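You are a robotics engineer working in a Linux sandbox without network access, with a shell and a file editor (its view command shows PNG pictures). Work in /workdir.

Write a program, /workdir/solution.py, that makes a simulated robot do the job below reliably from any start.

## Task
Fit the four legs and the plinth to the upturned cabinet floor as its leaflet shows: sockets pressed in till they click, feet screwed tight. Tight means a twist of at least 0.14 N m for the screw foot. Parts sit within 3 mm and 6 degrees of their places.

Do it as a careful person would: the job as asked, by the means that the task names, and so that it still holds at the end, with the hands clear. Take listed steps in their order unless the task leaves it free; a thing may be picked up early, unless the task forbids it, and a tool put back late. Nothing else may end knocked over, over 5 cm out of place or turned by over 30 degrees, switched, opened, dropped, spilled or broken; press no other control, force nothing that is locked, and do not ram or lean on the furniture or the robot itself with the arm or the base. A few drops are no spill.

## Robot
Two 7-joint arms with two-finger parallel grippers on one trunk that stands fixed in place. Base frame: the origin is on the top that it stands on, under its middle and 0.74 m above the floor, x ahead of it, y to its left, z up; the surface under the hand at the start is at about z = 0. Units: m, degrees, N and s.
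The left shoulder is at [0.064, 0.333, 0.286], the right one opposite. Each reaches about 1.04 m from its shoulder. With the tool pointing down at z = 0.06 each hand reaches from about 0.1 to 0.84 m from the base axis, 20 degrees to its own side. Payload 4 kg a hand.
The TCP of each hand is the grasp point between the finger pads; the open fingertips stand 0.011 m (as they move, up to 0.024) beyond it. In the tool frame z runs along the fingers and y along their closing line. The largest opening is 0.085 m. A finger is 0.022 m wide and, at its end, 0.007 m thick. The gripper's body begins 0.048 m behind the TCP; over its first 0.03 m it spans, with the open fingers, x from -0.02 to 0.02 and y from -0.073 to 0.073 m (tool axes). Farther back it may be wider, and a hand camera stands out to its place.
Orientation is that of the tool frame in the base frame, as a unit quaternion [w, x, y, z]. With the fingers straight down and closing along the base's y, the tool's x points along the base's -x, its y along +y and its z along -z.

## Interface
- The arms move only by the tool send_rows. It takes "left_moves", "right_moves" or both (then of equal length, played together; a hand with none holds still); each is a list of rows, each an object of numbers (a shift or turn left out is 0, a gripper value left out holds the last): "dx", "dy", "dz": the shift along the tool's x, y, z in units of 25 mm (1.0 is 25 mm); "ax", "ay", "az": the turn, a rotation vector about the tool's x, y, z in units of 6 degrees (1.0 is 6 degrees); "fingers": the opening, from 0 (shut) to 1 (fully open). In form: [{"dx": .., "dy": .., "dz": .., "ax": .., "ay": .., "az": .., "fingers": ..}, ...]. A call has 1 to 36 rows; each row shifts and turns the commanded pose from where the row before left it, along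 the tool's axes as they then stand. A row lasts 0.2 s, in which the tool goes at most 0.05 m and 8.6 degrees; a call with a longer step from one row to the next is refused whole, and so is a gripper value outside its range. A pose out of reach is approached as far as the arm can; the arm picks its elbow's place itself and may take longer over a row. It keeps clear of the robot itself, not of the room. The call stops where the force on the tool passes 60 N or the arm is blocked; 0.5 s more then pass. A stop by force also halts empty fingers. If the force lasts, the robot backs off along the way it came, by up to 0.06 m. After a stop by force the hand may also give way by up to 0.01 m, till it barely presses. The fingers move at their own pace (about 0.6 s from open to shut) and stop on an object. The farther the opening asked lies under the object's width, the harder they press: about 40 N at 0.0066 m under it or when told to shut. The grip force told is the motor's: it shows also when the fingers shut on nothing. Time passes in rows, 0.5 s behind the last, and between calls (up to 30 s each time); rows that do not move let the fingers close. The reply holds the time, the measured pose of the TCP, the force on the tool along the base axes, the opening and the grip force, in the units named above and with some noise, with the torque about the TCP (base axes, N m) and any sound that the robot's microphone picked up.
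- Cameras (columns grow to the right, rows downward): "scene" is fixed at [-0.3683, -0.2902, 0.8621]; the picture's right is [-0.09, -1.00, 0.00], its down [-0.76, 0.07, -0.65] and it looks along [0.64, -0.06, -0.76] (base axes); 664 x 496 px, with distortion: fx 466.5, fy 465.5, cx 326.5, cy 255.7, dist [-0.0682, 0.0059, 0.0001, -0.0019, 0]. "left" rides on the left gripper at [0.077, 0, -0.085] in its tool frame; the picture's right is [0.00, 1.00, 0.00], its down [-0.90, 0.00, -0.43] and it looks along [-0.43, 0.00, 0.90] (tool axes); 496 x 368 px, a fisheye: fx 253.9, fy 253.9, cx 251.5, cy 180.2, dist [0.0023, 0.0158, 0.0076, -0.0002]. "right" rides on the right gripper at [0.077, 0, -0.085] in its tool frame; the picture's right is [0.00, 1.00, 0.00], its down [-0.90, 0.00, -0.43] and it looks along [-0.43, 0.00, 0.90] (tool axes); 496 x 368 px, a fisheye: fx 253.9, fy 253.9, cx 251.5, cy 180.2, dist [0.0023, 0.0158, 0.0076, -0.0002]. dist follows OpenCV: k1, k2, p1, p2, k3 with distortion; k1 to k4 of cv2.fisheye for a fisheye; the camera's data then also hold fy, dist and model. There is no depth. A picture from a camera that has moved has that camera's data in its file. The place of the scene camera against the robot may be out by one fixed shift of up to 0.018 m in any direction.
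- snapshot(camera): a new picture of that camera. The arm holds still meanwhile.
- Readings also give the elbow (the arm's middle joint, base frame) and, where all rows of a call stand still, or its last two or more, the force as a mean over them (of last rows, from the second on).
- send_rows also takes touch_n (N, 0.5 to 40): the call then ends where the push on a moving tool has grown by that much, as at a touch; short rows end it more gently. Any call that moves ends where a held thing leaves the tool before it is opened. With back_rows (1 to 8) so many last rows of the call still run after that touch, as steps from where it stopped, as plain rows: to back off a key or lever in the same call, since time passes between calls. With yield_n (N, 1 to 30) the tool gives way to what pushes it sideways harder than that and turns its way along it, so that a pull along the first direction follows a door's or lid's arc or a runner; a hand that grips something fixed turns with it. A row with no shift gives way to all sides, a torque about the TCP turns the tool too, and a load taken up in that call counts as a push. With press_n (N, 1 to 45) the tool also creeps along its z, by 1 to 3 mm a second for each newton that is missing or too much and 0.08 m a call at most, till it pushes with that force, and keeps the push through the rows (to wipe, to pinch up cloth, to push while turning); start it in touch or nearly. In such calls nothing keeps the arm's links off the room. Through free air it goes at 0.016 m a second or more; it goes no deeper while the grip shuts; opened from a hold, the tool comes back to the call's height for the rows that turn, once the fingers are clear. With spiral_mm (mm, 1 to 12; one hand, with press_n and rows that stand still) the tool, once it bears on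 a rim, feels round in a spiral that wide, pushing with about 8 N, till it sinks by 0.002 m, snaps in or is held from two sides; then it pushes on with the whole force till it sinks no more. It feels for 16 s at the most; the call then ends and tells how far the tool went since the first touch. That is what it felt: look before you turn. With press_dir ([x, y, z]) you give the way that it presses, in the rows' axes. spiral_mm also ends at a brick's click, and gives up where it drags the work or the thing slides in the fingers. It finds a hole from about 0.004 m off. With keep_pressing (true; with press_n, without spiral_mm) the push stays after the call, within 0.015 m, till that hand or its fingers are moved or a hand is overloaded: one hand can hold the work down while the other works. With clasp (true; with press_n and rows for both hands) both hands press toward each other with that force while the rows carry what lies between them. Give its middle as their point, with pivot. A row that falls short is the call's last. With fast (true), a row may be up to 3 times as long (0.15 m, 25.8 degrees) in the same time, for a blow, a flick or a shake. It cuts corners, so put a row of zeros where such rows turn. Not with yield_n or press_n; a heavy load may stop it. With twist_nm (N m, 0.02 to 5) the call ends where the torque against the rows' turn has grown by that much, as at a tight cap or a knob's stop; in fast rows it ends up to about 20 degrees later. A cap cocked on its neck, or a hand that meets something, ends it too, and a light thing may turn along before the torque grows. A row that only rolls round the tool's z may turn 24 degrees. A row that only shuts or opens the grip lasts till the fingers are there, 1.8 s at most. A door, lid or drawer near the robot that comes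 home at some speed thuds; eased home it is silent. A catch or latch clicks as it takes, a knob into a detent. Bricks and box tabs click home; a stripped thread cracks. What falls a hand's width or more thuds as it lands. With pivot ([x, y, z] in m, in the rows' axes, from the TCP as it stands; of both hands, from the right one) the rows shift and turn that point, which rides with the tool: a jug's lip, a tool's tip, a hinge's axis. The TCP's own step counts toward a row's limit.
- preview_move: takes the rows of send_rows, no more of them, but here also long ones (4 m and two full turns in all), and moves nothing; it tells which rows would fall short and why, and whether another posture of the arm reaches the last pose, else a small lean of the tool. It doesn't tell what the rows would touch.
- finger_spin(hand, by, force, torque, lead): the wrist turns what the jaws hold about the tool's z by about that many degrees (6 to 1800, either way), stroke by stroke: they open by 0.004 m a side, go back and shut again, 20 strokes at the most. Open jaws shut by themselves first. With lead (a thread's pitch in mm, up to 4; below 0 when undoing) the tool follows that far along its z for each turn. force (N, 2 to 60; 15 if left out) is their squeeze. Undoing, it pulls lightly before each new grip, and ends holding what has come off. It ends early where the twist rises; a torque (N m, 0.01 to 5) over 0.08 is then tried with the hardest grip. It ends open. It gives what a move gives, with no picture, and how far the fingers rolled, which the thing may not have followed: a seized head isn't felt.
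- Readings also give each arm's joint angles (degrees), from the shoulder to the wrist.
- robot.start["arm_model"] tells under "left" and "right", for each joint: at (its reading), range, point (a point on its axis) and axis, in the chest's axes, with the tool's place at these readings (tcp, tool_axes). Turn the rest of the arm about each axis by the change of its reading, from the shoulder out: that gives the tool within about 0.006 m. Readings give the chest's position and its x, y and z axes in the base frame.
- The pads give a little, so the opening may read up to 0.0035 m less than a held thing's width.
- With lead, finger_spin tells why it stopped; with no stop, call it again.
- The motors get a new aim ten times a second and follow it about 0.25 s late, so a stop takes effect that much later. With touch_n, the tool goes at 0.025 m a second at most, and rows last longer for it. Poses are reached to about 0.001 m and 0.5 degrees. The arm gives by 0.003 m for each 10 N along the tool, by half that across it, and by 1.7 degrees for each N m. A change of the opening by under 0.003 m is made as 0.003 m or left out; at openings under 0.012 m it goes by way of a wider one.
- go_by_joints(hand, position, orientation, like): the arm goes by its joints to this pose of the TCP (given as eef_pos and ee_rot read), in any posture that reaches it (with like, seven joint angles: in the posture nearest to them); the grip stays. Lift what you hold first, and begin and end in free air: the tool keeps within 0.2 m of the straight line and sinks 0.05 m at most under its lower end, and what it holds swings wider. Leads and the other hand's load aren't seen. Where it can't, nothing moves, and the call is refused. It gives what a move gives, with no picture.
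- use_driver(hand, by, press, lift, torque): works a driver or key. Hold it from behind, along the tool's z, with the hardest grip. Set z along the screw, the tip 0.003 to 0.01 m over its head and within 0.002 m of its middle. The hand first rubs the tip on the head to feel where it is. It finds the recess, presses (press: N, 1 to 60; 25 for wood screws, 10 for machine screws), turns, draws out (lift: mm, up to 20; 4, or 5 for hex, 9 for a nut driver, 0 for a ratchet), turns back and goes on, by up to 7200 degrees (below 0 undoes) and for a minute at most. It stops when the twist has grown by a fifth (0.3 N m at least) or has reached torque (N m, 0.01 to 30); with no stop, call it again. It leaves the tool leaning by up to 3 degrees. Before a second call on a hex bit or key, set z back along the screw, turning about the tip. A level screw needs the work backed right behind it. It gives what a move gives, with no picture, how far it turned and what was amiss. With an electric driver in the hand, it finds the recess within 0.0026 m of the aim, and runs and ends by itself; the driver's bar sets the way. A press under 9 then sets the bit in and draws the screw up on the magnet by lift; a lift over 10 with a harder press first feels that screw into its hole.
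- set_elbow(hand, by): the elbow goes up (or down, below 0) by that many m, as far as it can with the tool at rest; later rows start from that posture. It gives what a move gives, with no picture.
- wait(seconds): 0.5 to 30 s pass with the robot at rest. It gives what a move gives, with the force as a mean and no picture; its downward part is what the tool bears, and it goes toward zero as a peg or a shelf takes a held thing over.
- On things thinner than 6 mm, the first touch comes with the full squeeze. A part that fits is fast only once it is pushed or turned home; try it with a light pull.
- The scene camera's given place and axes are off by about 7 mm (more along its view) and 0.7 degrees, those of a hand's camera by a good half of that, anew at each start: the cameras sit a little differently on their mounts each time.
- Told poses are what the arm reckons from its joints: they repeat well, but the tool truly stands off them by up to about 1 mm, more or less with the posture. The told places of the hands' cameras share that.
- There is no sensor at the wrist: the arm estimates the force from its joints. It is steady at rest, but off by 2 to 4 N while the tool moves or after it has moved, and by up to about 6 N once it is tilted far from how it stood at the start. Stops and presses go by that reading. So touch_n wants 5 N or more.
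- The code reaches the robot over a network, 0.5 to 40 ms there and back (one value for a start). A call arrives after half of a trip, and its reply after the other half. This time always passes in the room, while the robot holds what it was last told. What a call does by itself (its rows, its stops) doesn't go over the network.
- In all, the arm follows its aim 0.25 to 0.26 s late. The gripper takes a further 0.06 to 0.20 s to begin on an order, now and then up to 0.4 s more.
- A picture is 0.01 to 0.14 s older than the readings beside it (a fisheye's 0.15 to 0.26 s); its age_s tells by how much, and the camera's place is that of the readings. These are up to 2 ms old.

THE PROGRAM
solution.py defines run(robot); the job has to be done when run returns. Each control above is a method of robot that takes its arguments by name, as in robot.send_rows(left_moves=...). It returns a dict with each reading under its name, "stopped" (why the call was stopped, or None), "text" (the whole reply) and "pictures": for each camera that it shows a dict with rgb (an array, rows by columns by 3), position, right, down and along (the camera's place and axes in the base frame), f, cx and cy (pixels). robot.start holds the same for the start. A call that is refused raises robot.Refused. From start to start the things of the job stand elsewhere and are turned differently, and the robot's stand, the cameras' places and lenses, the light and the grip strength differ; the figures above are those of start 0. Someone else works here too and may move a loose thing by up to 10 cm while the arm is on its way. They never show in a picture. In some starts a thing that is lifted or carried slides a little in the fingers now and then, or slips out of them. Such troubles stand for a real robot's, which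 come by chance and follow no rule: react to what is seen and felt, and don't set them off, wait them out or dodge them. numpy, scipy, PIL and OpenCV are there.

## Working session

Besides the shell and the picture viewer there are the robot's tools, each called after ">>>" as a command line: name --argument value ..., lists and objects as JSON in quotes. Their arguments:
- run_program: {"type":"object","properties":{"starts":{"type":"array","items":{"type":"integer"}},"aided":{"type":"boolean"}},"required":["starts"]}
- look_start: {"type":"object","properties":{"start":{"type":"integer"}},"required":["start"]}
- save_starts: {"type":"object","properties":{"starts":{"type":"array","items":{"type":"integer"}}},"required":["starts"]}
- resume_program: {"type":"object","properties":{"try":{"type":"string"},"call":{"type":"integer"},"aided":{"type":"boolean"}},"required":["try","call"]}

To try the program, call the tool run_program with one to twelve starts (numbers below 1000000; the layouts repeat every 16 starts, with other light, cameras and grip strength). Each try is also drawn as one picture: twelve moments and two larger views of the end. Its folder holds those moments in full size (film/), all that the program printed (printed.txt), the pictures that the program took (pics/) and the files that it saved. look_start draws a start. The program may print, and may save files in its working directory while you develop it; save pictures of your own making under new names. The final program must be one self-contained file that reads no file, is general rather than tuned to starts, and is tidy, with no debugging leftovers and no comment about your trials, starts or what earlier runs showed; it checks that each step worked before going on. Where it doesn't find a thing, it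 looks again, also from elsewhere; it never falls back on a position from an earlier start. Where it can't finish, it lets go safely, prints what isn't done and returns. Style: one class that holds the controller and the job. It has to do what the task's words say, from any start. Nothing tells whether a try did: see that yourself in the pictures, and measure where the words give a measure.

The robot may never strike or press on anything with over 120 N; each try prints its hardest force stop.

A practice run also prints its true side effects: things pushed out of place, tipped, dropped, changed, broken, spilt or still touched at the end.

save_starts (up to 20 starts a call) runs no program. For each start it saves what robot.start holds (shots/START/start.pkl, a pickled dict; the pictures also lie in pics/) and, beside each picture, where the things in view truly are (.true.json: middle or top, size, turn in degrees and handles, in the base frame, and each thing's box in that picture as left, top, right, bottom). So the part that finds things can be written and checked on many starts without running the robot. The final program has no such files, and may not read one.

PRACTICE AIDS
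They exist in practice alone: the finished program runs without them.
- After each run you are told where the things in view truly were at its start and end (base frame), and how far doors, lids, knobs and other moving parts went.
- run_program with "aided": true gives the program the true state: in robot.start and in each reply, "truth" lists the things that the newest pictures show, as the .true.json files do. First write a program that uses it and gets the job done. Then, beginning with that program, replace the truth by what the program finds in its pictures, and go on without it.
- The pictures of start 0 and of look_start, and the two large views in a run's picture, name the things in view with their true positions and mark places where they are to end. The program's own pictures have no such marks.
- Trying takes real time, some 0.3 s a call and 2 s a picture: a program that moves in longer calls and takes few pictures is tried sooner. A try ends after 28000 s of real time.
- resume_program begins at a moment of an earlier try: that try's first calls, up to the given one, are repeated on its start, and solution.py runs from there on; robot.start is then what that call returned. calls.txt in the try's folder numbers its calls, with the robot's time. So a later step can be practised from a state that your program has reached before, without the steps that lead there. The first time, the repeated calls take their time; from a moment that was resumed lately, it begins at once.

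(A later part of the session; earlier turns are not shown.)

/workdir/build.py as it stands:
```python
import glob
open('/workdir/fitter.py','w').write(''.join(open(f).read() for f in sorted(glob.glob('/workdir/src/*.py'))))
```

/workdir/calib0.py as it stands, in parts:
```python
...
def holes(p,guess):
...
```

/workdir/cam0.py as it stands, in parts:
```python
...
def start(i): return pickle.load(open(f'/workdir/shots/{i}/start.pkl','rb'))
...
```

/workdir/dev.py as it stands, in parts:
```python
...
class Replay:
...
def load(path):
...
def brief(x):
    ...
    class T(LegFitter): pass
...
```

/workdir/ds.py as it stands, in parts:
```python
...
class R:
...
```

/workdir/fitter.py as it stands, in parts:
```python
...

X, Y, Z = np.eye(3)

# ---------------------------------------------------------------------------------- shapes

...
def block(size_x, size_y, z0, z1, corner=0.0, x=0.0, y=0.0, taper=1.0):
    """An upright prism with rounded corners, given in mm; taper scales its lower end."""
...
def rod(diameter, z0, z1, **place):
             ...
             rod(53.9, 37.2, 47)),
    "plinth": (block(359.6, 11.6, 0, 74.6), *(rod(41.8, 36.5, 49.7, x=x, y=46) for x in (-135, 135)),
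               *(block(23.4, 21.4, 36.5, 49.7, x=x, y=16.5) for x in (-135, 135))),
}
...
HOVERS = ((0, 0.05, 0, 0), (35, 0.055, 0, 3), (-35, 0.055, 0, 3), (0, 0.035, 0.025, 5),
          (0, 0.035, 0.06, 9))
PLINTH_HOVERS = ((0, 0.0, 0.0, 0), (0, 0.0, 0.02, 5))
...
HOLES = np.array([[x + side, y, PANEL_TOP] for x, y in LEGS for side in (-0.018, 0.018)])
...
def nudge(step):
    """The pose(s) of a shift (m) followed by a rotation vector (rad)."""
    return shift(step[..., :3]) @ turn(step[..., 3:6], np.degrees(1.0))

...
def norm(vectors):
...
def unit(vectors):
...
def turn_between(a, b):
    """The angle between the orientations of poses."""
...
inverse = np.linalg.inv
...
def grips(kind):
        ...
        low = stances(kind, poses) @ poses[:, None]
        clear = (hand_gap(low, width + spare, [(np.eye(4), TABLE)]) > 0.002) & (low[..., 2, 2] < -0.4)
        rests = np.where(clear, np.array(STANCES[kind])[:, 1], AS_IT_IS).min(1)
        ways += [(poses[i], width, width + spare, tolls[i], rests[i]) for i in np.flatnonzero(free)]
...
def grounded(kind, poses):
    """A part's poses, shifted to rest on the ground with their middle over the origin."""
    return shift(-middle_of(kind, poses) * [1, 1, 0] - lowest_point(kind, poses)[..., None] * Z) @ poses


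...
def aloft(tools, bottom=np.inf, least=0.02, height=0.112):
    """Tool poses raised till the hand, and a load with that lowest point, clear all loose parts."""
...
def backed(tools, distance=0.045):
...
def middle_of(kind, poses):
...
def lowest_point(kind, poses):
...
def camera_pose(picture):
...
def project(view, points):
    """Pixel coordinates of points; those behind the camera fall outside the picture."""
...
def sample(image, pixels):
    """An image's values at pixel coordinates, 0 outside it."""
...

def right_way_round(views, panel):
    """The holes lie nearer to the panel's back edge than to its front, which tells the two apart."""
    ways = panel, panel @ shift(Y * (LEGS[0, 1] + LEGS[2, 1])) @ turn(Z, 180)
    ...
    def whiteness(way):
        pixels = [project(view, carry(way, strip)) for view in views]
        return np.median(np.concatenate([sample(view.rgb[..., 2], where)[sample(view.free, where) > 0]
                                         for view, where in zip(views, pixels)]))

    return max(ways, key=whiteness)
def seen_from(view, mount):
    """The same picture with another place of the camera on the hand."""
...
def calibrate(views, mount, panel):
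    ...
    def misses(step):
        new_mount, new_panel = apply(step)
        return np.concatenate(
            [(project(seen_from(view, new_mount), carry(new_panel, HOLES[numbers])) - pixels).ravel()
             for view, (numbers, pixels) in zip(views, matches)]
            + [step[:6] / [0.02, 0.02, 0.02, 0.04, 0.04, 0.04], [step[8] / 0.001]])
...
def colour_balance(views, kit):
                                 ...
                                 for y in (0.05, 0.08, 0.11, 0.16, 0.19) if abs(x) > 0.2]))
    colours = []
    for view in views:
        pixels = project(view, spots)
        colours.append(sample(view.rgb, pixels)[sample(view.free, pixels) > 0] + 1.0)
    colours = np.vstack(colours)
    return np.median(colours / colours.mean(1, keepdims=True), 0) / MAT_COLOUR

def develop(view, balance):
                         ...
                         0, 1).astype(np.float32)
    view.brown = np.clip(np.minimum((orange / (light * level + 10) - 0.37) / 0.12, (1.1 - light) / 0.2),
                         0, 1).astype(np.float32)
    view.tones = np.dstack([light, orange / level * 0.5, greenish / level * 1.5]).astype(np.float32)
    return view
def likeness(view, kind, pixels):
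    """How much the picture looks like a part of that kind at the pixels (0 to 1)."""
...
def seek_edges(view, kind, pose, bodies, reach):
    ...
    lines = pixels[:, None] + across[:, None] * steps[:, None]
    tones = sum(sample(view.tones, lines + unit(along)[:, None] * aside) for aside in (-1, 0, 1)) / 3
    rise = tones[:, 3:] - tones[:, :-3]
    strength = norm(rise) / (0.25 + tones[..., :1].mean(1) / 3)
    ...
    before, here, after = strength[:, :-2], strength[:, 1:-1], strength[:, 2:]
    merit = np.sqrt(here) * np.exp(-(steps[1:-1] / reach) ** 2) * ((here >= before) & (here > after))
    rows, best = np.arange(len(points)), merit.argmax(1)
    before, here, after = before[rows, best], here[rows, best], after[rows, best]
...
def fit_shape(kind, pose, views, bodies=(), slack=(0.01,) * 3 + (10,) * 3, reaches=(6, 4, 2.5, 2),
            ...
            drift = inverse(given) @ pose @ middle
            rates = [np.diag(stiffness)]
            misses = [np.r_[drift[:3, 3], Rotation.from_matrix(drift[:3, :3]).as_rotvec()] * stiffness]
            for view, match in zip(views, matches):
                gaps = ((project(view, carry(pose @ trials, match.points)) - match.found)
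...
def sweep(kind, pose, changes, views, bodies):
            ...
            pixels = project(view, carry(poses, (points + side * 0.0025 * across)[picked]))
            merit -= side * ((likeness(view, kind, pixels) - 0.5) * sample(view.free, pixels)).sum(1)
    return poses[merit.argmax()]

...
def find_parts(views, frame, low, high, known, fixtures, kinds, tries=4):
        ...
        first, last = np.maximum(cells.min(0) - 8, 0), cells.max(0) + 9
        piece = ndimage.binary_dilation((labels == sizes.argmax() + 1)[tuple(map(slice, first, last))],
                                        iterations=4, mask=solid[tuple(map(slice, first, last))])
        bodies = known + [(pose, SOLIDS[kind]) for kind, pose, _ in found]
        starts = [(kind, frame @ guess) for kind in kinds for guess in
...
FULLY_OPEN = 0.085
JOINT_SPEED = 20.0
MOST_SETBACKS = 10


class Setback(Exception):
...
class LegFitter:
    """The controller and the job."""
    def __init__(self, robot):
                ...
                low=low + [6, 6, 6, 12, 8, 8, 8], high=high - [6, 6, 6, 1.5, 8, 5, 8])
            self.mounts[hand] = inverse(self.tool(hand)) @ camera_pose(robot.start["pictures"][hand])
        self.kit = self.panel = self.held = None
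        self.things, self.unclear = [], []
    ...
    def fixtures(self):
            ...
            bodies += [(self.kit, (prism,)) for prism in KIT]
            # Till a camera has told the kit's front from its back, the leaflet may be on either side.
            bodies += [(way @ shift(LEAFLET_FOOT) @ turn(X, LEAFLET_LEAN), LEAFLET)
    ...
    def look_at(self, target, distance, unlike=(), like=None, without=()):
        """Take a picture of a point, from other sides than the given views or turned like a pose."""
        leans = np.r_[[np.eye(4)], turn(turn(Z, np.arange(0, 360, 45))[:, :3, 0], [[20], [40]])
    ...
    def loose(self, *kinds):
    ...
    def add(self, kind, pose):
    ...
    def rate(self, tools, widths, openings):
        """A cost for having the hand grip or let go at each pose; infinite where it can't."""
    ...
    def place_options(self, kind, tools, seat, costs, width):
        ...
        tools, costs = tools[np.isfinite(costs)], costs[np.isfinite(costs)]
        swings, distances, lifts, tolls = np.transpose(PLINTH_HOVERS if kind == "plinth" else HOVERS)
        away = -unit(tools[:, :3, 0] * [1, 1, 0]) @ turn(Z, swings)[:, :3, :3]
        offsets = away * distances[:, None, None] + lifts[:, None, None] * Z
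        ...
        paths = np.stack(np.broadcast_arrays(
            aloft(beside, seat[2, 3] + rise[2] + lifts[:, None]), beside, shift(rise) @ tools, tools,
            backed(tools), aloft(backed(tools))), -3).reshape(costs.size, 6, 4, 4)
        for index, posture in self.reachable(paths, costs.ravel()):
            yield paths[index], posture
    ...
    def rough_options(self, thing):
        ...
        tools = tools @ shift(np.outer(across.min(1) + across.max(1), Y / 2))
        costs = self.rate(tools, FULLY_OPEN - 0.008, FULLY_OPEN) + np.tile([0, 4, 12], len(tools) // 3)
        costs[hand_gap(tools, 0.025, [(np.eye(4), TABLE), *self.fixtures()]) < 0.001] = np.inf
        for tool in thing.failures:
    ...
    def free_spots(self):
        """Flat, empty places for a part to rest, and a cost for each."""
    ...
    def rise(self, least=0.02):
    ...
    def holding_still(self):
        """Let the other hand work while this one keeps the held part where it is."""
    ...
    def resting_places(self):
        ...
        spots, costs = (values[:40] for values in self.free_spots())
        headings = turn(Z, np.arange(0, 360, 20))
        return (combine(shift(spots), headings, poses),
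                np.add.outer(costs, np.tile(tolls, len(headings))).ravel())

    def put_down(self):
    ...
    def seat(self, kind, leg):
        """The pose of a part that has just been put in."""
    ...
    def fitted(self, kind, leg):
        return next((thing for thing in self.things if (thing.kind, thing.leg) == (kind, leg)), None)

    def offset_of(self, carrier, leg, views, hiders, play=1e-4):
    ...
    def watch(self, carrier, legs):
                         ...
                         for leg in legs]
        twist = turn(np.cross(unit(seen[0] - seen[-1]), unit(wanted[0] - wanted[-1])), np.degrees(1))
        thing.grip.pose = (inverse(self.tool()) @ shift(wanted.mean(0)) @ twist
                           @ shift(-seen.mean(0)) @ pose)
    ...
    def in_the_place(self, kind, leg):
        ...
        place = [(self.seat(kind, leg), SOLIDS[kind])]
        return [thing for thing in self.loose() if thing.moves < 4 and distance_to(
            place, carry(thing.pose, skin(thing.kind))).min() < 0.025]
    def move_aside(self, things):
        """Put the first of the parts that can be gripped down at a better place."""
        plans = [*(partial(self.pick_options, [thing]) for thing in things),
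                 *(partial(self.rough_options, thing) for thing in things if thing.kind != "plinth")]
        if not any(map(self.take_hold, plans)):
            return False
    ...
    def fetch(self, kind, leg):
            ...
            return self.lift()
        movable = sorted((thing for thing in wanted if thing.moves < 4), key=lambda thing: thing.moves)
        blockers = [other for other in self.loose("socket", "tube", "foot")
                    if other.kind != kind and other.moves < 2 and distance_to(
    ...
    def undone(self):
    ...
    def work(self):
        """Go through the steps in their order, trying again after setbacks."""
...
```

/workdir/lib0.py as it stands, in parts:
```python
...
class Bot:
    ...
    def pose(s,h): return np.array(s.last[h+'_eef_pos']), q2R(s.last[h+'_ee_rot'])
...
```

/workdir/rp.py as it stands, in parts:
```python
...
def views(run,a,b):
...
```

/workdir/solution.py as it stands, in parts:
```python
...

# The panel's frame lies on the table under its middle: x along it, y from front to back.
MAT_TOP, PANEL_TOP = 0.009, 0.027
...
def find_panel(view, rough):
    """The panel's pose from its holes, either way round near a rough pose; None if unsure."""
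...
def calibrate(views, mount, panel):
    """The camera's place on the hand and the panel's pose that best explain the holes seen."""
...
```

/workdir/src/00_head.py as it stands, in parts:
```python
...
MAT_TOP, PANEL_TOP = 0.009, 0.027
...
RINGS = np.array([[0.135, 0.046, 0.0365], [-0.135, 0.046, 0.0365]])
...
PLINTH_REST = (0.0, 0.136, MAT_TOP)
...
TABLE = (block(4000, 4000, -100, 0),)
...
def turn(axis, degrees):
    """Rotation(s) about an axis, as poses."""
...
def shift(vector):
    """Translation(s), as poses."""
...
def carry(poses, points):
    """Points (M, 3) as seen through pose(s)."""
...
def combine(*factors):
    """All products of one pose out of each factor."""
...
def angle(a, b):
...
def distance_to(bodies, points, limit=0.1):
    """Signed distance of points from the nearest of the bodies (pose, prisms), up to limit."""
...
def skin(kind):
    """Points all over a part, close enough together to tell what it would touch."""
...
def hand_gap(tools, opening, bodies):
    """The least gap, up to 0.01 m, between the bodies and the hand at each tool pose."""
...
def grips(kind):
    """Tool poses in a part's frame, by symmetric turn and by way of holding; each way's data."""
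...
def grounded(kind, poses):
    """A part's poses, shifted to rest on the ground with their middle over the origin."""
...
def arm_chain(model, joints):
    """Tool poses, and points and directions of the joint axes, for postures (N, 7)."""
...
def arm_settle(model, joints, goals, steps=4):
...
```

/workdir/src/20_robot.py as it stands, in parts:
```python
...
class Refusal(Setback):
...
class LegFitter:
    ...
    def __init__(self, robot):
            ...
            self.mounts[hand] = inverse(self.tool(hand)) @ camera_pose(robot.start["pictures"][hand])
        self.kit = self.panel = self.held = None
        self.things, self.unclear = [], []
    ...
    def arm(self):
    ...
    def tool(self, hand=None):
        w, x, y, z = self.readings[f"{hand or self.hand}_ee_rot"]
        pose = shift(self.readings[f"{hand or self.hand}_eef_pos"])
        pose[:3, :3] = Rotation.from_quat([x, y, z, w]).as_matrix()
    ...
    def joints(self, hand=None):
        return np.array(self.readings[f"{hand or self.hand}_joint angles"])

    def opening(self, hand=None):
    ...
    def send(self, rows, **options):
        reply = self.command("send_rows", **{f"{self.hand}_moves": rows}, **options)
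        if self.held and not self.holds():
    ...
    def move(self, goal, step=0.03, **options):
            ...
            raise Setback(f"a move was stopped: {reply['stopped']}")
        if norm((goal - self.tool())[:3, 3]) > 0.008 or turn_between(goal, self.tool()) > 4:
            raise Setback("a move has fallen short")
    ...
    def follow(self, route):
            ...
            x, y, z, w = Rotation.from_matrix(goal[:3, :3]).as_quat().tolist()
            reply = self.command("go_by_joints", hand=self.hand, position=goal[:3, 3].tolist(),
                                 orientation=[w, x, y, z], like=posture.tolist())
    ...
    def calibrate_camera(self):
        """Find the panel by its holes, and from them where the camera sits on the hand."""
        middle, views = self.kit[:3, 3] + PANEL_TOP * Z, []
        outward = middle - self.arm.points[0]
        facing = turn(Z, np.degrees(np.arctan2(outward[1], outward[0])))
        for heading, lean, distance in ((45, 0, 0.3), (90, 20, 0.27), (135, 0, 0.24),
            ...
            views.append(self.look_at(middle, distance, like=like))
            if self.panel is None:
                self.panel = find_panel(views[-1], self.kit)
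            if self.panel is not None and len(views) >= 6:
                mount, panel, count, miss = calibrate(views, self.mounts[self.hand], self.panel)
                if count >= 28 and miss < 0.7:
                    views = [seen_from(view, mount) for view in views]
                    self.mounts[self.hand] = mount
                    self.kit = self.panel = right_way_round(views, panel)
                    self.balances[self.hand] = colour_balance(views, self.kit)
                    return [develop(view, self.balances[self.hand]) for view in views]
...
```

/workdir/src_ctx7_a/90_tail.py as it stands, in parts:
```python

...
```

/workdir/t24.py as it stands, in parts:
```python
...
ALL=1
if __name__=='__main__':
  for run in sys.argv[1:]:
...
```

```bash
cd /workdir; cat > kin.py <<'E'
"""Kinematic stand-in: does the planner find ways for parts lying anyhow?"""
from ds import *
import sys,time,copy
class Sim(LegFitter):
    def setq(s,q,hand=None):
        h=hand or s.hand; T=arm_chain(s.arms[h],q[None])[0][0]; x,y,z,w=Rotation.from_matrix(T[:3,:3]).as_quat()
        s.readings.update({h+'_joint angles':q,h+'_eef_pos':T[:3,3],h+'_ee_rot':[w,x,y,z]})
    def command(s,name,**k):
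        if name=='go_by_joints':
            q=np.array(k['like'])
            if s.held and q[5]*s.joints()[5]<0: raise Refusal('flip')
            s.t+=abs(q-s.joints()).max()/20; s.setq(q)
        elif name=='send_rows':
            for row in k[s.hand+'_moves']:
                if 'fingers' in row: s.readings[s.hand+'_width']=row['fingers']*.085 or s.w
                g=s.tool()@shift([row.get(a,0)*.025 for a in('dx','dy','dz')])@turn([row.get(a,0) for a in('ax','ay','az')],6)
                q,ok=arm_settle(s.arm,s.joints()[None],g[None],3); s.setq(q[0]); s.t+=.2
                if q[0,5]<0: s.log.append('NEG')
        return {'stopped':None}
    def confirm(s,t): pass
    def picture(s): return None
    def measure_grip(s,v): return 1
    def offset_of(s,*a): return np.zeros(3)
    def inspect(s,*a): pass
    def review(s): pass
    def press(s,*a,**k): return True
    def screw_down(s): pass
    def search_near(s,p): pass
    def survey(s,*a,**k): pass
    def watch(s,carrier,legs):
        thing=s.held; ends=RINGS if thing.kind=='plinth' else np.zeros((1,3))
        s.make=[]
        with s.holding_still():
            for spot,leg in zip(carry(thing.pose,ends),legs):
                try: s.look_at(spot-.01*Z,.2,without=[thing,s.fitted(carrier,leg)])
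                except NoWay: s.log.append('noview')
    def grasp(s,t,g):
        s.w=g.width or .04; s.log.append(f'{t.kind[:2]}{angle(t.pose[:3,2],Z):.0f}'+('R' if g.rough else '')+('L' if s.hand=='left' else '')); super().grasp(t,g)
    def advance(s,goal,touch=8.):
        if touch==6.: goal=shift(.015*Z)@goal
        return super().advance(goal,touch)
    def put_down(s):
        s.log.append('put'); super().put_down()
REST={'socket':[0,0,24,113,113,180,147],'tube':[0,90,90,90,180],'foot':[0,66,66,180,180]}
def scene(seed,odd):
    rnd=np.random.default_rng(seed)
    r=R(); r.start=pickle.load(open(f'shots/{seed%16}/start.pkl','rb')); f=Sim(r); f.t=0; f.log=[]
    for h in f.arms: f.setq(f.joints(h),h)
    f.kit=f.panel=shift([.417,-.347,0])@turn(Z,-45); f.balances={'left':1,'right':1}
    for f.hand in f.arms: f.move(shift(Z*max(.33-f.tool()[2,3],0))@f.tool()); f.park()
    f.add('plinth',f.kit@shift(PLINTH_REST))
    kinds=['socket','tube','foot']*4
    for i,k in enumerate(kinds):
        while True:
            u,v=rnd.uniform([-.5,-.25],[.5,.19]); p=carry(f.kit,np.array([[u,v,0]]))[0]
            if abs(u)<.24 and v>-.17: continue
            tilt=rnd.choice(REST[k]) if i<odd else 0
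            P=shift(p)@turn(Z,rnd.uniform(0,360))@grounded(k,turn(Y,tilt)@turn(Z,90*rnd.integers(4)*(tilt>30)+90*(tilt==24)))
            if distance_to(f.fixtures()[1:2],p[None]+.005*Z)[0]<.02: P=shift(MAT_TOP*Z)@P
            if distance_to(f.parts()+f.fixtures()[2:]+f.fixtures()[:1],carry(P,skin(k))).min()>.015: break
        f.add(k,P)
    return f
if __name__=='__main__':
  import io,contextlib
  for seed in range(int(sys.argv[1]),int(sys.argv[2])):
    f=scene(seed,int(sys.argv[3])); t0=time.time(); out=io.StringIO(); res='ok'
    with contextlib.redirect_stdout(out):
        try: f.work()
        except Setback as e: res=f'FAIL {e} {f.undone()[0]} '+str([dev.brief(t) for t in f.loose(f.undone()[0][0])])
    print(seed,res,f'sim {f.t:.0f} cpu {time.time()-t0:.0f}',' '.join(f.log),dict(Counter(out.getvalue().split('\n')[:-1])) or '',flush=True)
E
export OMP_NUM_THREADS=1; (timeout 550 python3 kin.py 0 6 3 > v/k0.txt 2>&1 & timeout 550 python3 kin.py 6 12 3 > v/k1.txt 2>&1; wait); cat v/k0.txt v/k1.txt | cut -c1-330
```

```text
0 ok sim 305 cpu 27 so0 so0 so0 tu0 put so0 tu0 tu0 tu0 tu90 pl0 noview fo0 fo0 fo0 fo0 fo0 fo0 fo0 fo0 
1 ok sim 291 cpu 18 so0 so0 so0 so0 tu0 tu0 tu0 tu90 pl0 noview fo0 fo0 fo0 fo0 fo0 fo0 fo66 fo0 
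2 ok sim 297 cpu 19 so0 so24 so0 so0 tu0 tu0 tu0 tu90 noview pl0 noview fo0 fo0 fo0 fo0 fo0 fo0 fo66 fo0 
3 ok sim 356 cpu 31 so0 so0 so0 so113 put so107 put so0 tu0 tu0 tu0 tu180 put tu90 pl0 fo0 fo0 fo0 fo0 fo0 fo0 fo66 fo0 
4 ok sim 323 cpu 19 so0 so0 so0 so113 put so0 tu0 tu0 tu0 tu90 pl0 noview fo0 fo0 fo0 fo0 fo0 fo0 fo0 fo0 
5 ok sim 319 cpu 21 so0 so0 so0 so113 put so107 put so0 tu0 tu0 tu0 tu0 pl0 noview fo0 fo0 fo0 fo0 fo0 fo0 fo0 fo0 
6 ok sim 292 cpu 18 so0 so24 so0 so0 tu0 tu0 tu0 tu90 pl0 noview fo0 fo0 fo0 fo0 fo0 fo0 fo66 fo0 
7 ok sim 323 cpu 21 so0 so0 so0 so0 tu0 tu0 tu0 tu0 pl0 fo0 fo0 fo0 fo0 fo0 fo0 fo180 put fo88 fo0 
8 ok sim 354 cpu 43 so0 so0 so0 so180 put so107 put so0 tu0 tu0 tu0 tu90 put tu90 pl0 noview fo0 fo0 fo0 fo0 fo0 fo0 fo0 fo0 
9 ok sim 342 cpu 23 so0 so0 so0 fo180 put fo0 put so0 put so0 tu0 tu0 tu0 tu90 pl0 noview fo0 fo0 fo0 fo0 fo0 fo0 fo88 fo0 
10 FAIL there is no way to take hold of a socket ('socket', 2) ['socket<[307.8, -11.1, 39.9] tilt73.0 yaw100.0>'] sim 131 cpu 8 so0 so0 so0 so180 put so107 put so107 put so107 put {'Trying again, as there is no way to take hold of a socket': 9}
11 ok sim 401 cpu 29 so0 so0 so0 so113 put so0 tu0 tu0 tu0 tu180 put tu90 pl0 fo0 fo0 fo0 fo0 fo0 fo0 fo66 fo0 
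```

```bash
cd /workdir; cat > t32.py <<'E'
from kin import *
np.set_printoptions(precision=0,suppress=True,linewidth=190)
f=scene(10,0); f.things=f.things[:1]
spots,c=f.free_spots()
for kind,stance in (('socket',turn(Y,113)),('socket',turn(Y,107)@turn(Z,90)),('tube',turn(Y,90)),('foot',turn(Y,66))):
    w=grips(kind); print(kind,'rest tolls',Counter(w.rest), 'uprightable leans',sorted(set(angle(w.poses[0,w.rest==0][:,:3,2],-Z).round())))
    for s in spots[[0,3,8,20]]:
        d=s-f.arm.points[0]; base=np.degrees(np.arctan2(d[1],d[0])); out=[]
        for h in range(0,360,20):
            P=shift(s)@turn(Z,base+h)@grounded(kind,stance)
            out.append((f.rate(P@w.poses,w.width,w.opening)+w.toll+w.rest).min())
        print(s*1000,np.array(out))
E
python3 t32.py
```

```text
socket rest tolls Counter({np.int64(0): 118, np.int64(25): 105, np.int64(60): 3}) uprightable leans [np.float64(0.0), np.float64(10.0), np.float64(20.0), np.float64(30.0), np.float64(40.0), np.float64(50.0), np.float64(60.0)]
[ 396. -580.    0.] [52. 52. 52. 52. 52. 52. 52. 55. 57. 57. 57. 28. 26. 25. 25. 25. 26. 52.]
[ 332. -644.    0.] [52. 52. 26. 25. 52. 52. 36. 28. 57. 57. 57. 28. 26. 25. 25. 25. 26. 52.]
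[ 375. -644.    0.] [52. 52. 52. 52. 52. 52. 52. 28. 56. 57. 56. 28. 26. 25. 25. 25. 52. 52.]
[ 438. -368.   27.] [52. 52. 52. 52. 52. 52. 26. 28. 57. 58. 57. 28. 26. 26. 25. 25. 25. 52.]
socket rest tolls Counter({np.int64(0): 118, np.int64(25): 105, np.int64(60): 3}) uprightable leans [np.float64(0.0), np.float64(10.0), np.float64(20.0), np.float64(30.0), np.float64(40.0), np.float64(50.0), np.float64(60.0)]
[ 396. -580.    0.] [26. 51. 51. 51. 51. 51. 51. 52. 53. 53. 53. 28. 26. 25. 25. 25. 25. 26.]
[ 332. -644.    0.] [26. 26. 25. 25. 25. 25. 26. 28. 53. 53. 53. 28. 26. 25. 25. 25. 25. 26.]
[ 375. -644.    0.] [26. 26. 26. 25. 33. 51. 51. 28. 52. 52. 52. 28. 26. 25. 25. 25. 26. 26.]
[ 438. -368.   27.] [51. 51. 51. 51. 51. 51. 26. 28. 53. 53. 53. 27. 26. 25. 25. 25. 25. 26.]
tube rest tolls Counter({np.int64(25): 396, np.int64(0): 360, np.int64(60): 141}) uprightable leans [np.float64(0.0), np.float64(10.0), np.float64(20.0), np.float64(30.0), np.float64(40.0), np.float64(50.0), np.float64(60.0)]
[ 396. -580.    0.] [20. 20. 19. 19. 19. 19. 19. 22. 24. 27. 24. 21. 19. 18. 18. 18. 19. 20.]
[ 332. -644.    0.] [20. 20. 18. 18. 19. 19. 19. 21. 24. 41. 24. 21. 19. 18. 18. 18. 18. 20.]
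[ 375. -644.    0.] [20. 20. 19. 19. 19. 19. 19. 22. 24. 25. 24. 22. 19. 18. 18. 18. 19. 20.]
[ 438. -368.   27.] [20. 20. 19. 19. 19. 19. 19. 21. 41. 41. 41. 19. 19. 18. 18. 18. 18. 20.]
foot rest tolls Counter({np.int64(25): 58, np.int64(0): 36, np.int64(60): 31, np.int64(30): 23}) uprightable leans [np.float64(0.0), np.float64(10.0), np.float64(20.0), np.float64(30.0), np.float64(40.0), np.float64(50.0), np.float64(60.0)]
[ 396. -580.    0.] [14. 15. 14. 14. 14. 14. 15. 18. 19. 19. 19.  9.  7.  6.  6.  6. 13. 14.]
[ 332. -644.    0.] [14. 14. 13.  6. 13. 13. 14.  9. 19. 19. 19.  9.  7.  6.  6.  6. 13. 14.]
[ 375. -644.    0.] [14. 14. 13. 13. 13. 14. 15. 12. 18. 19. 18.  9.  7.  6.  6.  6. 13. 14.]
[ 438. -368.   27.] [15. 16. 15. 15. 15. 14.  8.  9. 19. 19. 19.  7.  6.  7.  6.  6.  6. 14.]
```

```bash
cd /workdir; python3 - <<'E'
def sub(path,old,new,count=1):
    s=open(path).read(); assert s.count(old)==1,(path,old,s.count(old)); open(path,'w').write(s.replace(old,new))
H,R,S,P,D,J=['src/'+n+'.py' for n in ('00_head','20_robot','25_search','30_plan','40_handle','50_job')]
sub(D,'''        headings = turn(Z, np.arange(0, 360, 20))
        return (combine(shift(spots), headings, poses),
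                np.add.outer(costs, np.tile(tolls, len(headings))).ravel())
''','''        places = combine(shift(spots), turn(Z, np.arange(0, 360, 20)))
        later = np.transpose([self.prospects(thing.kind, places, pose) for pose in poses])
        return combine(places, poses), (np.repeat(costs, 18)[:, None] + tolls + later).ravel()
''')
s=open(P).read()
s+='''
    def prospects(self, kind, places, pose):
        """A cost for gripping a part well again, if it lies in that pose at each of the places."""
        ways = grips(kind)
        tools, tolls = pose @ ways.poses, ways.toll + ways.rest
        barred = hand_gap(tools, ways.opening[0], [(np.eye(4), TABLE)]) < 0.003
        ranks = tolls + angle(tools[..., :3, 2], -Z) / 15 + 1000 * barred
        best = zip(*np.unravel_index(np.argsort(ranks, axis=None)[:6], ranks.shape))
        costs = [self.rate(places @ tools[side, way], ways.width[way], ways.opening[way]) + tolls[way]
                 for side, way in best]
        return np.minimum(np.min(costs, 0), 80)
'''
open(P,'w').write(s)
E
python3 build.py; export OMP_NUM_THREADS=1; (timeout 570 python3 kin.py 0 14 6 > v/k0.txt 2>&1 & timeout 570 python3 kin.py 14 28 6 > v/k1.txt 2>&1; wait); cat v/k0.txt v/k1.txt | sed -E 's/ (so|tu|fo|pl)0//g; s/ noview//g' | cut -c1-330
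```

```text
0 ok sim 349 cpu 40 so24 tu90 tu180 put tu90 fo180 put fo88 
1 ok sim 431 cpu 53 tu90 put tu180 put so180R put so180 put so107 put tu90 fo66 fo180 put fo88 
2 ok sim 409 cpu 46 so24 so147 put so107 put tu90 tu180 put tu90 fo66 fo180 put fo88 
3 ok sim 408 cpu 59 so113 put so113 put so107 put so107 put tu90L tu180 put tu90 fo66 
4 ok sim 412 cpu 55 so24 so113 put put put tu90 tu180 put tu90 fo180 put fo68 
5 ok sim 420 cpu 55 so113 put so147 put so107 put tu90 put tu90 fo180 put fo68 
6 ok sim 387 cpu 56 so24 so113 put so107 put tu90 tu180 put tu90 fo66 
7 ok sim 362 cpu 36 so147L put so107 put tu90L fo66 fo180 put fo88 
8 ok sim 349 cpu 44 so24 so180 put so107 put tu90 tu90 
9 ok sim 324 cpu 25 tu90 tu90 fo180 put fo88 
10 ok sim 451 cpu 55 so180 put so107L so180 put so107 put tu90 fo180 put fo68 fo180 put fo88 
14 ok sim 436 cpu 60 so180 put so107L so147 put so107 put tu180 put tu90 fo180 put fo88 
15 ok sim 369 cpu 36 so113 put so107 put tu90 fo66 fo180 put fo68 
16 ok sim 380 cpu 45 so147 put so107 put put tu90R put tu90 fo66 
17 ok sim 431 cpu 85 so113 put so113 put so107 put tu90 tu90 fo66 fo180 put fo88 
18 ok sim 415 cpu 60 so180 put so147 put so107 put so107 put tu90 put tu90 fo66 fo66 
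19 ok sim 413 cpu 51 so113L so113 put so107 put tu90 tu90 put tu90 fo66 fo180 put fo88 
20 ok sim 348 cpu 33 so147 put so107 put tu90 fo66 fo66 
21 ok sim 413 cpu 59 so24 so113 put tu90 tu90 put tu90 fo180 put fo88 fo180 put fo68 
22 ok sim 302 cpu 22 tu90 fo66 
23 ok sim 329 cpu 30L put fo66 fo66L 
24 ok sim 393 cpu 52 so113 put so107 put tu90 tu90 fo180 put fo88 fo180 put fo68 
25 ok sim 313 cpu 27 tu90 fo66 fo66 
```

```bash
cd /workdir; pgrep -af "kin.py" ; python3 build.py; grep -c "" fitter.py; grep -n "def prospects\|def slide_down" fitter.py; ls runs | tail -2
cat > t33.py <<'E'
from ds import *
out=[]
for run in sorted(glob.glob('runs/020_start10[12469]')):
    calls=dev.load(run); r=R(); r.start=calls[0][2]; f=LegFitter(r)
    for n,(nm,k,r) in enumerate(calls):
        if isinstance(r,str): continue
        h='left' if 'left_moves' in k else 'right'; T=f.tool(h); f.readings.update(r)
        if nm=='send_rows' and not r['stopped'] and 'press_n' not in k and 'dx' in k[h+'_moves'][0] and k.get('touch_n',12)==12:
            for row in k[h+'_moves']: T=T@shift([row[a]*.025 for a in('dx','dy','dz')])@turn([row[a] for a in('ax','ay','az')],6)
            out.append((norm((T-f.tool(h))[:3,3])*1000,turn_between(T,f.tool(h)),run[5:],n))
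print(len(out)); print(sorted(out,reverse=True)[:5]); print(sorted(out,key=lambda o:-o[1])[:3])
E
python3 t33.py
```

```text
2088
1580:    def prospects(self, kind, places, pose):
1867:    def slide_down(self):
020_start108
020_start109
831
[(np.float64(7.605261336732605), np.float64(0.9083106834196997), '020_start106', 649), (np.float64(5.004997502496873), np.float64(0.3415476584345866), '020_start106', 585), (np.float64(4.701629657582814), np.float64(0.27184448792790816), '020_start102', 128), (np.float64(3.692370444434613), np.float64(0.8941275190541754), '020_start106', 322), (np.float64(2.9799715572061873), np.float64(0.3622536848995588), '020_start109', 292)]
[(np.float64(7.605261336732605), np.float64(0.9083106834196997), '020_start106', 649), (np.float64(3.692370444434613), np.float64(0.8941275190541754), '020_start106', 322), (np.float64(2.9767350835596207), np.float64(0.7508478720027165), '020_start106', 202)]
```

```bash
cd /workdir; python3 cl.py 020_start106 644 650 | cut -c1-200; python3 cl.py 020_start106 583 586 | cut -c1-220; W=220 ./tr.sh 020_start106 | awk '$2 ~ /#(5[78][0-9]|64[0-9]|65[0-9])/' | head -24
```

```text
644 snapshot
645 send r 1 1.0  1350.2 p [ 549.2 -106.4  136.4] F [2.2, -0.5, 2.0] M [0.11, 0.23, -0.16] w 85.3 g 0.1  
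646 send r 9  {'touch_n': 12.0} 1352.5 p [ 547.7 -108.2   91.8] F [2.6, -0.1, 1.8] M [-0.19, 0.31, -0.14] w 85.3 g 0.3  
647 send r 9  {'touch_n': 10.0} 1354.9 p [ 548.2 -107.3   47.6] F [1.9, 0.8, 0.5] M [-0.25, 0.16, -0.01] w 85.3 g 0.1  
648 send r 1 0.0  1356.7 p [ 550.8 -105.4   54.7] F [3.0, 1.2, 9.8] M [0.15, 0.44, -0.29] w 30.0 g 43.5  
649 send r 4   1358.6 p [ 548.6 -107.4   72.7] F [2.0, 0.0, 0.4] M [-0.03, 0.11, -0.05] w 27.2 g 43.2  
650 send r 3   1359.7 p [ 548.2 -107.1  155.1] F [1.9, -0.4, 1.6] M [-0.06, 0.15, -0.13] w 27.2 g 43.4  
583 send r 3   1135.8 p [ 717.1 -586.5  159.4] F [1.9, -0.8, 0.2] M [-0.04, 0.33, -0.08] w 53.6 g 44.5  
584 go_b r 0   1139.3 p [ 607.9 -214.   207.8] F [1.5, 1.2, 2.5] M [-0.06, 0.05, -0.2] w 0.0 g 32.9 thud (right hand): the held thing left the tool; the commanded pose
585 send r 1   1140.0 p [ 608.9 -218.9  228. ] F [2.4, 0.0, 1.0] M [0.0, 0.24, -0.18] w 0.0 g 33.7  
586 send r 1 1.0  1141.6 p [ 609.  -219.   227.7] F [2.3, -0.1, 0.8] M [0.01, 0.23, -0.19] w 84.8 g 0.1  
 1116 #574    take_stock -> [] missing []
 1125 #575   grasp foot<[717.8, -588.1, 8.9] tilt0.3 yaw-45.5> grip(lean -0 h48 o72) right
 1126 #577    confirm ->  q[0.79] err[-0.4  0.5 -0.7] tilt 0.3/0 yaw 0.2
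 1132 #580    advance 10 -> 0.0006497 F[2.4, -0.6, 2.1] M[-0.02, 0.26, -0.19] w72.1 z57.0 
 1136 #583  fit foot 3 
 1139 #584   go_by_joints heard: thud | stopped (right hand): the held thing left the tool; the commanded pose is now the measured one z207.8
 1139 #584  !! fit a move was stopped: stopped (right hand): the held thing left the tool; the commanded pose is now the measured one q []
 1139 #584  recover 
 1140 #585  fit foot 3 
 1140 #585   search_near [0.608, -0.214, 0.183] 
 1342 #640   sits -> True q[0.84] err[-0.  -0.8 -0.1] tilt 0.5/0 yaw 0.3 off[-0.8 -0.6  0.2]
 1342 #640  fit foot 2 
 1348 #642   grasp foot<[570.4, -119.9, 13.2] tilt59.1 yaw150.9> grip(lean 24 h39 o85) right
 1349 #644    confirm ->  q[0.75] err[-1.2  0.1  0.4] tilt 59.3/59 yaw 0.4
 1355 #647    advance 10 -> 0.000521 F[1.9, 0.8, 0.5] M[-0.25, 0.16, -0.01] w85.0 z47.6 
 1360 #650   put_down 
 1368 #653    advance 6 -> 0.02403 F[3.0, -1.5, 2.1] M[0.12, 0.45, -0.26] w26.8 z60.0 the force on the
 1372 #656  fit foot 2 
 1372 #656   search_near [0.2838, 0.0281, 0.038] 
```

```bash
cd /workdir; sed -i 's/if norm((goal - self.tool())\[:3, 3\]) > 0.008 or turn_between(goal, self.tool()) > 4:/if norm((goal - self.tool())[:3, 3]) > 0.015 or turn_between(goal, self.tool()) > 4:/' src/20_robot.py; cat build.py; cat > lint.py <<'E'
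import ast,re,sys
s=open('fitter.py').read(); t=ast.parse(s)
names=[]
for n in t.body:
    if isinstance(n,(ast.FunctionDef,ast.ClassDef)): names.append(n.name)
    if isinstance(n,ast.ClassDef): names+=[m.name for m in n.body if isinstance(m,ast.FunctionDef)]
    if isinstance(n,ast.Assign): names+=[x.id for tg in n.targets for x in ast.walk(tg) if isinstance(x,ast.Name)]
    if isinstance(n,(ast.Import,ast.ImportFrom)): names+=[a.asname or a.name for a in n.names]
print('unused',[n for n in names if len(re.findall(r'\b'+n+r'\b',s))<2])
for f in ast.walk(t):
    if isinstance(f,ast.FunctionDef):
        st={x.id for x in ast.walk(f) if isinstance(x,ast.Name) and isinstance(x.ctx,ast.Store)}|{a.arg for a in f.args.args}
        ld={x.id for x in ast.walk(f) if isinstance(x,ast.Name) and isinstance(x.ctx,ast.Load)}
        u=st-ld-{'_','self'}
        if u: print('unused local',f.name,u)
for i,l in enumerate(s.split('\n'),1):
    if len(l)>100: print(i,len(l),l.strip()[:70])
print('3+ blank',[s[:m.start()].count('\n') for m in re.finditer(r'\n\n\n\n',s)], 'top-level gaps',[s[:m.start()].count('\n') for m in re.finditer(r'[^\n]\n\n(def|class|@)',s)])
E
python3 build.py; python3 lint.py
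```

```text
import glob
open('/workdir/fitter.py','w').write(''.join(open(f).read() for f in sorted(glob.glob('/workdir/src/*.py'))))
unused ['__init__']
42 101 "plinth": (block(359.6, 11.6, 0, 74.6), *(rod(41.8, 36.5, 49.7, x=x, y
310 102 clear = (hand_gap(low, width + spare, [(np.eye(4), TABLE)]) > 0.002) &
326 104 return shift(-middle_of(kind, poses) * [1, 1, 0] - lowest_point(kind, 
589 101 """The holes lie nearer to the panel's back edge than to its front, wh
595 102 return np.median(np.concatenate([sample(view.rgb[..., 2], where)[sampl
614 101 [(project(seen_from(view, new_mount), carry(new_panel, HOLES[numbers])
654 104 view.brown = np.clip(np.minimum((orange / (light * level + 10) - 0.37)
719 101 tones = sum(sample(view.tones, lines + unit(along)[:, None] * aside) f
726 101 merit = np.sqrt(here) * np.exp(-(steps[1:-1] / reach) ** 2) * ((here >
765 103 misses = [np.r_[drift[:3, 3], Rotation.from_matrix(drift[:3, :3]).as_r
794 101 merit -= side * ((likeness(view, kind, pixels) - 0.5) * sample(view.fr
963 103 piece = ndimage.binary_dilation((labels == sizes.argmax() + 1)[tuple(m
1056 101 self.mounts[hand] = inverse(self.tool(hand)) @ camera_pose(robot.start
1150 102 # Till a camera has told the kit's front from its back, the leaflet ma
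1322 101 """Take a picture of a point, from other sides than the given views or
1493 101 swings, distances, lifts, tolls = np.transpose(PLINTH_HOVERS if kind =
1506 101 aloft(beside, seat[2, 3] + rise[2] + lifts[:, None]), beside, shift(ri
1554 103 costs = self.rate(tools, FULLY_OPEN - 0.008, FULLY_OPEN) + np.tile([0,
1587 102 costs = [self.rate(places @ tools[side, way], ways.width[way], ways.op
1747 101 return next((thing for thing in self.things if (thing.kind, thing.leg)
1784 101 twist = turn(np.cross(unit(seen[0] - seen[-1]), unit(wanted[0] - wante
1963 101 *(partial(self.rough_options, thing) for thing in things if thing.kind
1983 103 movable = sorted((thing for thing in wanted if thing.moves < 4), key=l
3+ blank [623] top-level gaps [2084]
```

```bash
cd /workdir; cat > ed.py <<'E'
import glob
def sub(old,new):
    hits=[p for p in sorted(glob.glob('/workdir/src/*.py')) for _ in range(open(p).read().count(old))]
    assert len(hits)==1,(hits,old)
    s=open(hits[0]).read(); open(hits[0],'w').write(s.replace(old,new))
E
python3 - <<'E'
from ed import sub
sub('''    "plinth": (block(359.6, 11.6, 0, 74.6), *(rod(41.8, 36.5, 49.7, x=x, y=46) for x in (-135, 135)),
''','''    "plinth": (block(359.6, 11.6, 0, 74.6),
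               *(rod(41.8, 36.5, 49.7, x=x, y=46) for x in (-135, 135)),
''')
sub('''        clear = (hand_gap(low, width + spare, [(np.eye(4), TABLE)]) > 0.002) & (low[..., 2, 2] < -0.4)
''','''        clear = hand_gap(low, width + spare, [(np.eye(4), TABLE)]) > 0.002
        clear &= low[..., 2, 2] < -0.4
''')
sub('''    return shift(-middle_of(kind, poses) * [1, 1, 0] - lowest_point(kind, poses)[..., None] * Z) @ poses
''','''    under = middle_of(kind, poses) * [1, 1, 0] + lowest_point(kind, poses)[..., None] * Z
    return shift(-under) @ poses
''')
sub('''"""The holes lie nearer to the panel's back edge than to its front, which tells the two apart."""''','''"""The panel's pose with its front told from its back, to which the holes lie nearer."""''')
sub('''        pixels = [project(view, carry(way, strip)) for view in views]
        return np.median(np.concatenate([sample(view.rgb[..., 2], where)[sample(view.free, where) > 0]
                                         for view, where in zip(views, pixels)]))
''','''        return np.median(colours_at(views, carry(way, strip))[:, 2])
''')
sub('''def right_way_round(''','''def colours_at(views, points):
    """The colours of the points in all pictures that show them."""
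    pixels = [project(view, points) for view in views]
    return np.vstack([sample(view.rgb, where)[sample(view.free, where) > 0]
                      for view, where in zip(views, pixels)])


def right_way_round(''')
sub('''    colours = []
    for view in views:
        pixels = project(view, spots)
        colours.append(sample(view.rgb, pixels)[sample(view.free, pixels) > 0] + 1.0)
    colours = np.vstack(colours)
''','''    colours = colours_at(views, spots) + 1.0
''')
sub('''        return np.concatenate(
            [(project(seen_from(view, new_mount), carry(new_panel, HOLES[numbers])) - pixels).ravel()
''','''        holes = carry(new_panel, HOLES)
        return np.concatenate(
            [(project(seen_from(view, new_mount), holes[numbers]) - pixels).ravel()
''')
sub('''    view.brown = np.clip(np.minimum((orange / (light * level + 10) - 0.37) / 0.12, (1.1 - light) / 0.2),
                         0, 1).astype(np.float32)
''','''    warmth = orange / (light * level + 10)
    view.brown = np.clip(np.minimum((warmth - 0.37) / 0.12, (1.1 - light) / 0.2),
                         0, 1).astype(np.float32)
''')
sub('''    tones = sum(sample(view.tones, lines + unit(along)[:, None] * aside) for aside in (-1, 0, 1)) / 3
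''','''    tones = sum(sample(view.tones, lines + unit(along)[:, None] * k) for k in (-1, 0, 1)) / 3
''')
sub('''    merit = np.sqrt(here) * np.exp(-(steps[1:-1] / reach) ** 2) * ((here >= before) & (here > after))
''','''    peak = (here >= before) & (here > after)
    merit = np.sqrt(here) * np.exp(-(steps[1:-1] / reach) ** 2) * peak
''')
sub('''            rates = [np.diag(stiffness)]
            misses = [np.r_[drift[:3, 3], Rotation.from_matrix(drift[:3, :3]).as_rotvec()] * stiffness]
''','''            twist = Rotation.from_matrix(drift[:3, :3]).as_rotvec()
            rates, misses = [np.diag(stiffness)], [np.r_[drift[:3, 3], twist] * stiffness]
''')
sub('''            merit -= side * ((likeness(view, kind, pixels) - 0.5) * sample(view.free, pixels)).sum(1)
''','''            votes = (likeness(view, kind, pixels) - 0.5) * sample(view.free, pixels)
            merit -= side * votes.sum(1)
''')
sub('''        piece = ndimage.binary_dilation((labels == sizes.argmax() + 1)[tuple(map(slice, first, last))],
                                        iterations=4, mask=solid[tuple(map(slice, first, last))])
''','''        box = tuple(map(slice, first, last))
        piece = ndimage.binary_dilation(labels[box] == sizes.argmax() + 1, iterations=4,
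                                        mask=solid[box])
''')
sub('''            self.mounts[hand] = inverse(self.tool(hand)) @ camera_pose(robot.start["pictures"][hand])
''','''            camera = camera_pose(robot.start["pictures"][hand])
            self.mounts[hand] = inverse(self.tool(hand)) @ camera
''')
sub("# Till a camera has told the kit's front from its back, the leaflet may be on either side.","# Till the kit's front is told from its back, the leaflet may be on either side.")
sub('"""Take a picture of a point, from other sides than the given views or turned like a pose."""','"""Take a picture of a point, from another side than some views or turned like a pose."""')
sub('''        swings, distances, lifts, tolls = np.transpose(PLINTH_HOVERS if kind == "plinth" else HOVERS)
''','''        hovers = PLINTH_HOVERS if kind == "plinth" else HOVERS
        swings, distances, lifts, tolls = np.transpose(hovers)
''')
sub('''            aloft(beside, seat[2, 3] + rise[2] + lifts[:, None]), beside, shift(rise) @ tools, tools,
            backed(tools), aloft(backed(tools))), -3).reshape(costs.size, 6, 4, 4)
''','''            aloft(beside, seat[2, 3] + rise[2] + lifts[:, None]), beside, shift(rise) @ tools,
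            tools, backed(tools), aloft(backed(tools))), -3).reshape(costs.size, 6, 4, 4)
''')
sub('''        costs = self.rate(tools, FULLY_OPEN - 0.008, FULLY_OPEN) + np.tile([0, 4, 12], len(tools) // 3)
''','''        costs = self.rate(tools, FULLY_OPEN - 0.008, FULLY_OPEN) + np.resize([0, 4, 12], len(tools))
''')
sub('''        costs = [self.rate(places @ tools[side, way], ways.width[way], ways.opening[way]) + tolls[way]
                 for side, way in best]
''','''        costs = [self.rate(places @ tools[side, way], ways.width[way], ways.opening[way])
                 + tolls[way] for side, way in best]
''')
sub('''        return next((thing for thing in self.things if (thing.kind, thing.leg) == (kind, leg)), None)
''','''        return {(thing.kind, thing.leg): thing for thing in self.things}.get((kind, leg))
''')
sub('''        twist = turn(np.cross(unit(seen[0] - seen[-1]), unit(wanted[0] - wanted[-1])), np.degrees(1))
''','''        twist = turn(np.cross(unit(seen[0] - seen[-1]), unit(wanted[0] - wanted[-1])), RADIAN)
''')
sub("turn(step[..., 3:6], np.degrees(1.0))","turn(step[..., 3:6], RADIAN)")
sub("X, Y, Z = np.eye(3)\n","X, Y, Z = np.eye(3)\nRADIAN = np.degrees(1.0)\n")
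sub('''        plans = [*(partial(self.pick_options, [thing]) for thing in things),
                 *(partial(self.rough_options, thing) for thing in things if thing.kind != "plinth")]
''','''        plans = [partial(self.pick_options, [thing]) for thing in things]
        plans += [partial(self.rough_options, thing) for thing in things if thing.kind != "plinth"]
''')
sub('''        movable = sorted((thing for thing in wanted if thing.moves < 4), key=lambda thing: thing.moves)
''','''        movable = [thing for thing in sorted(wanted, key=lambda thing: thing.moves)
                   if thing.moves < MOST_MOVES]
''')
sub("if thing.moves < 4 and distance_to(","if thing.moves < MOST_MOVES and distance_to(")
sub("MOST_SETBACKS = 10\n","MOST_SETBACKS = 10\nMOST_MOVES = 6\n")
for p in ('src/15_parts.py','src/90_tail.py'):
    s=open(p).read(); print(p,repr(s[:30]),repr(s[-20:]))
s=open('src/15_parts.py').read(); open('src/15_parts.py','w').write(s.lstrip('\n'))
s=open('src/90_tail.py').read(); open('src/90_tail.py','w').write('\n\n'+s.lstrip('\n'))
E
python3 build.py; python3 lint.py; sed -n 1,8p src/25_search.py | cat -A | head -3; grep -n "^# ---" fitter.py; grep -n -B3 "^# ---.*the robot" fitter.py
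```

```text
src/15_parts.py '\n\ndef colour_balance(views, ki' 'eak\n    return best\n'
src/90_tail.py '\ndef run(robot):\n    LegFitter' 'Fitter(robot).run()\n'
unused ['__init__']
3+ blank [] top-level gaps []
$
    def look_round(self, point, count=3, distance=0.3, without=()):$
        """Pictures of a point from several sides, as many as can be had."""$
22:# ---------------------------------------------------------------------------------- shapes
112:# -------------------------------------------------------------------------------- geometry
366:# ------------------------------------------------------------------------------------- arm
430:# -------------------------------------------------------------------------------- pictures
1027:# ------------------------------------------------------------------------------- the robot
1024-        if best[1] > GOOD_FIT + 0.05:
1025-            break
1026-    return best
1027:# ------------------------------------------------------------------------------- the robot
```

```bash
cd /workdir; python3 - <<'E'
from ed import sub
import glob,re
s=open('src/20_robot.py').read(); open('src/20_robot.py','w').write('\n\n'+s.lstrip('\n'))
sub('''        middle, views = self.kit[:3, 3] + PANEL_TOP * Z, []
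''','''        middle, views = self.kit[:3, 3] + PANEL_TOP * Z, []
        rough = self.kit if self.balances else None
''')
sub('''            if self.panel is None:
                self.panel = find_panel(views[-1], self.kit)
            if self.panel is not None and len(views) >= 6:
                mount, panel, count, miss = calibrate(views, self.mounts[self.hand], self.panel)
''','''            if rough is None:
                rough = find_panel(views[-1], self.kit)
            if rough is not None and len(views) >= 6:
                mount, panel, count, miss = calibrate(views, self.mounts[self.hand], rough)
''')
sub('''                    self.mounts[self.hand] = mount
                    self.kit = self.panel = right_way_round(views, panel)
''','''                    self.mounts[self.hand], self.kit = mount, right_way_round(views, panel)
''')
sub("self.kit = self.panel = self.held = None","self.kit = self.held = None")
for p in glob.glob('src/*.py'):
    s=open(p).read(); open(p,'w').write(s.replace('self.panel','self.kit'))
sub("# The panel's frame lies on the table under its middle: x along it, y from front to back.","# The kit's frame lies on the table under the panel's middle: x along it, y from front to back.")
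E
python3 build.py; python3 lint.py; OMP_NUM_THREADS=1 python3 kin.py 30 31 0; python3 mkdev.py; python3 -c "import ast;ast.parse(open('solution.py').read())"; cat sm.py; df -h /workdir | tail -1; du -sh runs
```

```text
unused ['__init__']
3+ blank [] top-level gaps []
30 ok sim 309 cpu 29 so0 so0 so0 fo0 put so0 tu0 tu0 tu0 tu0 pl0 fo0 fo0 fo0 fo0 fo0 fo0 fo0 fo0 
"""sm.py RUNPREFIX: one summary per run."""
import sys,glob,re
for d in sorted(glob.glob(f'runs/{sys.argv[1]}_start*'),key=lambda s:int(s.split('start')[-1])):
    t=open(d+'/trace.txt').read().split('\n')
    print('==',d[5:],[l for l in t if 'END' in l],'puts',sum('put_down' in l and '!!' not in l for l in t),'searches',sum('search_near' in l for l in t),'left grasps',sum('grasp' in l and l.endswith('left') for l in t))
    for l in t:
        if '!!' in l or 'heard' in l and 'snap' not in l: print('   ',re.sub(' +',' ',l)[:150])
/dev/vda        252G  7.0G   75G   9% /
5.1G	runs
```

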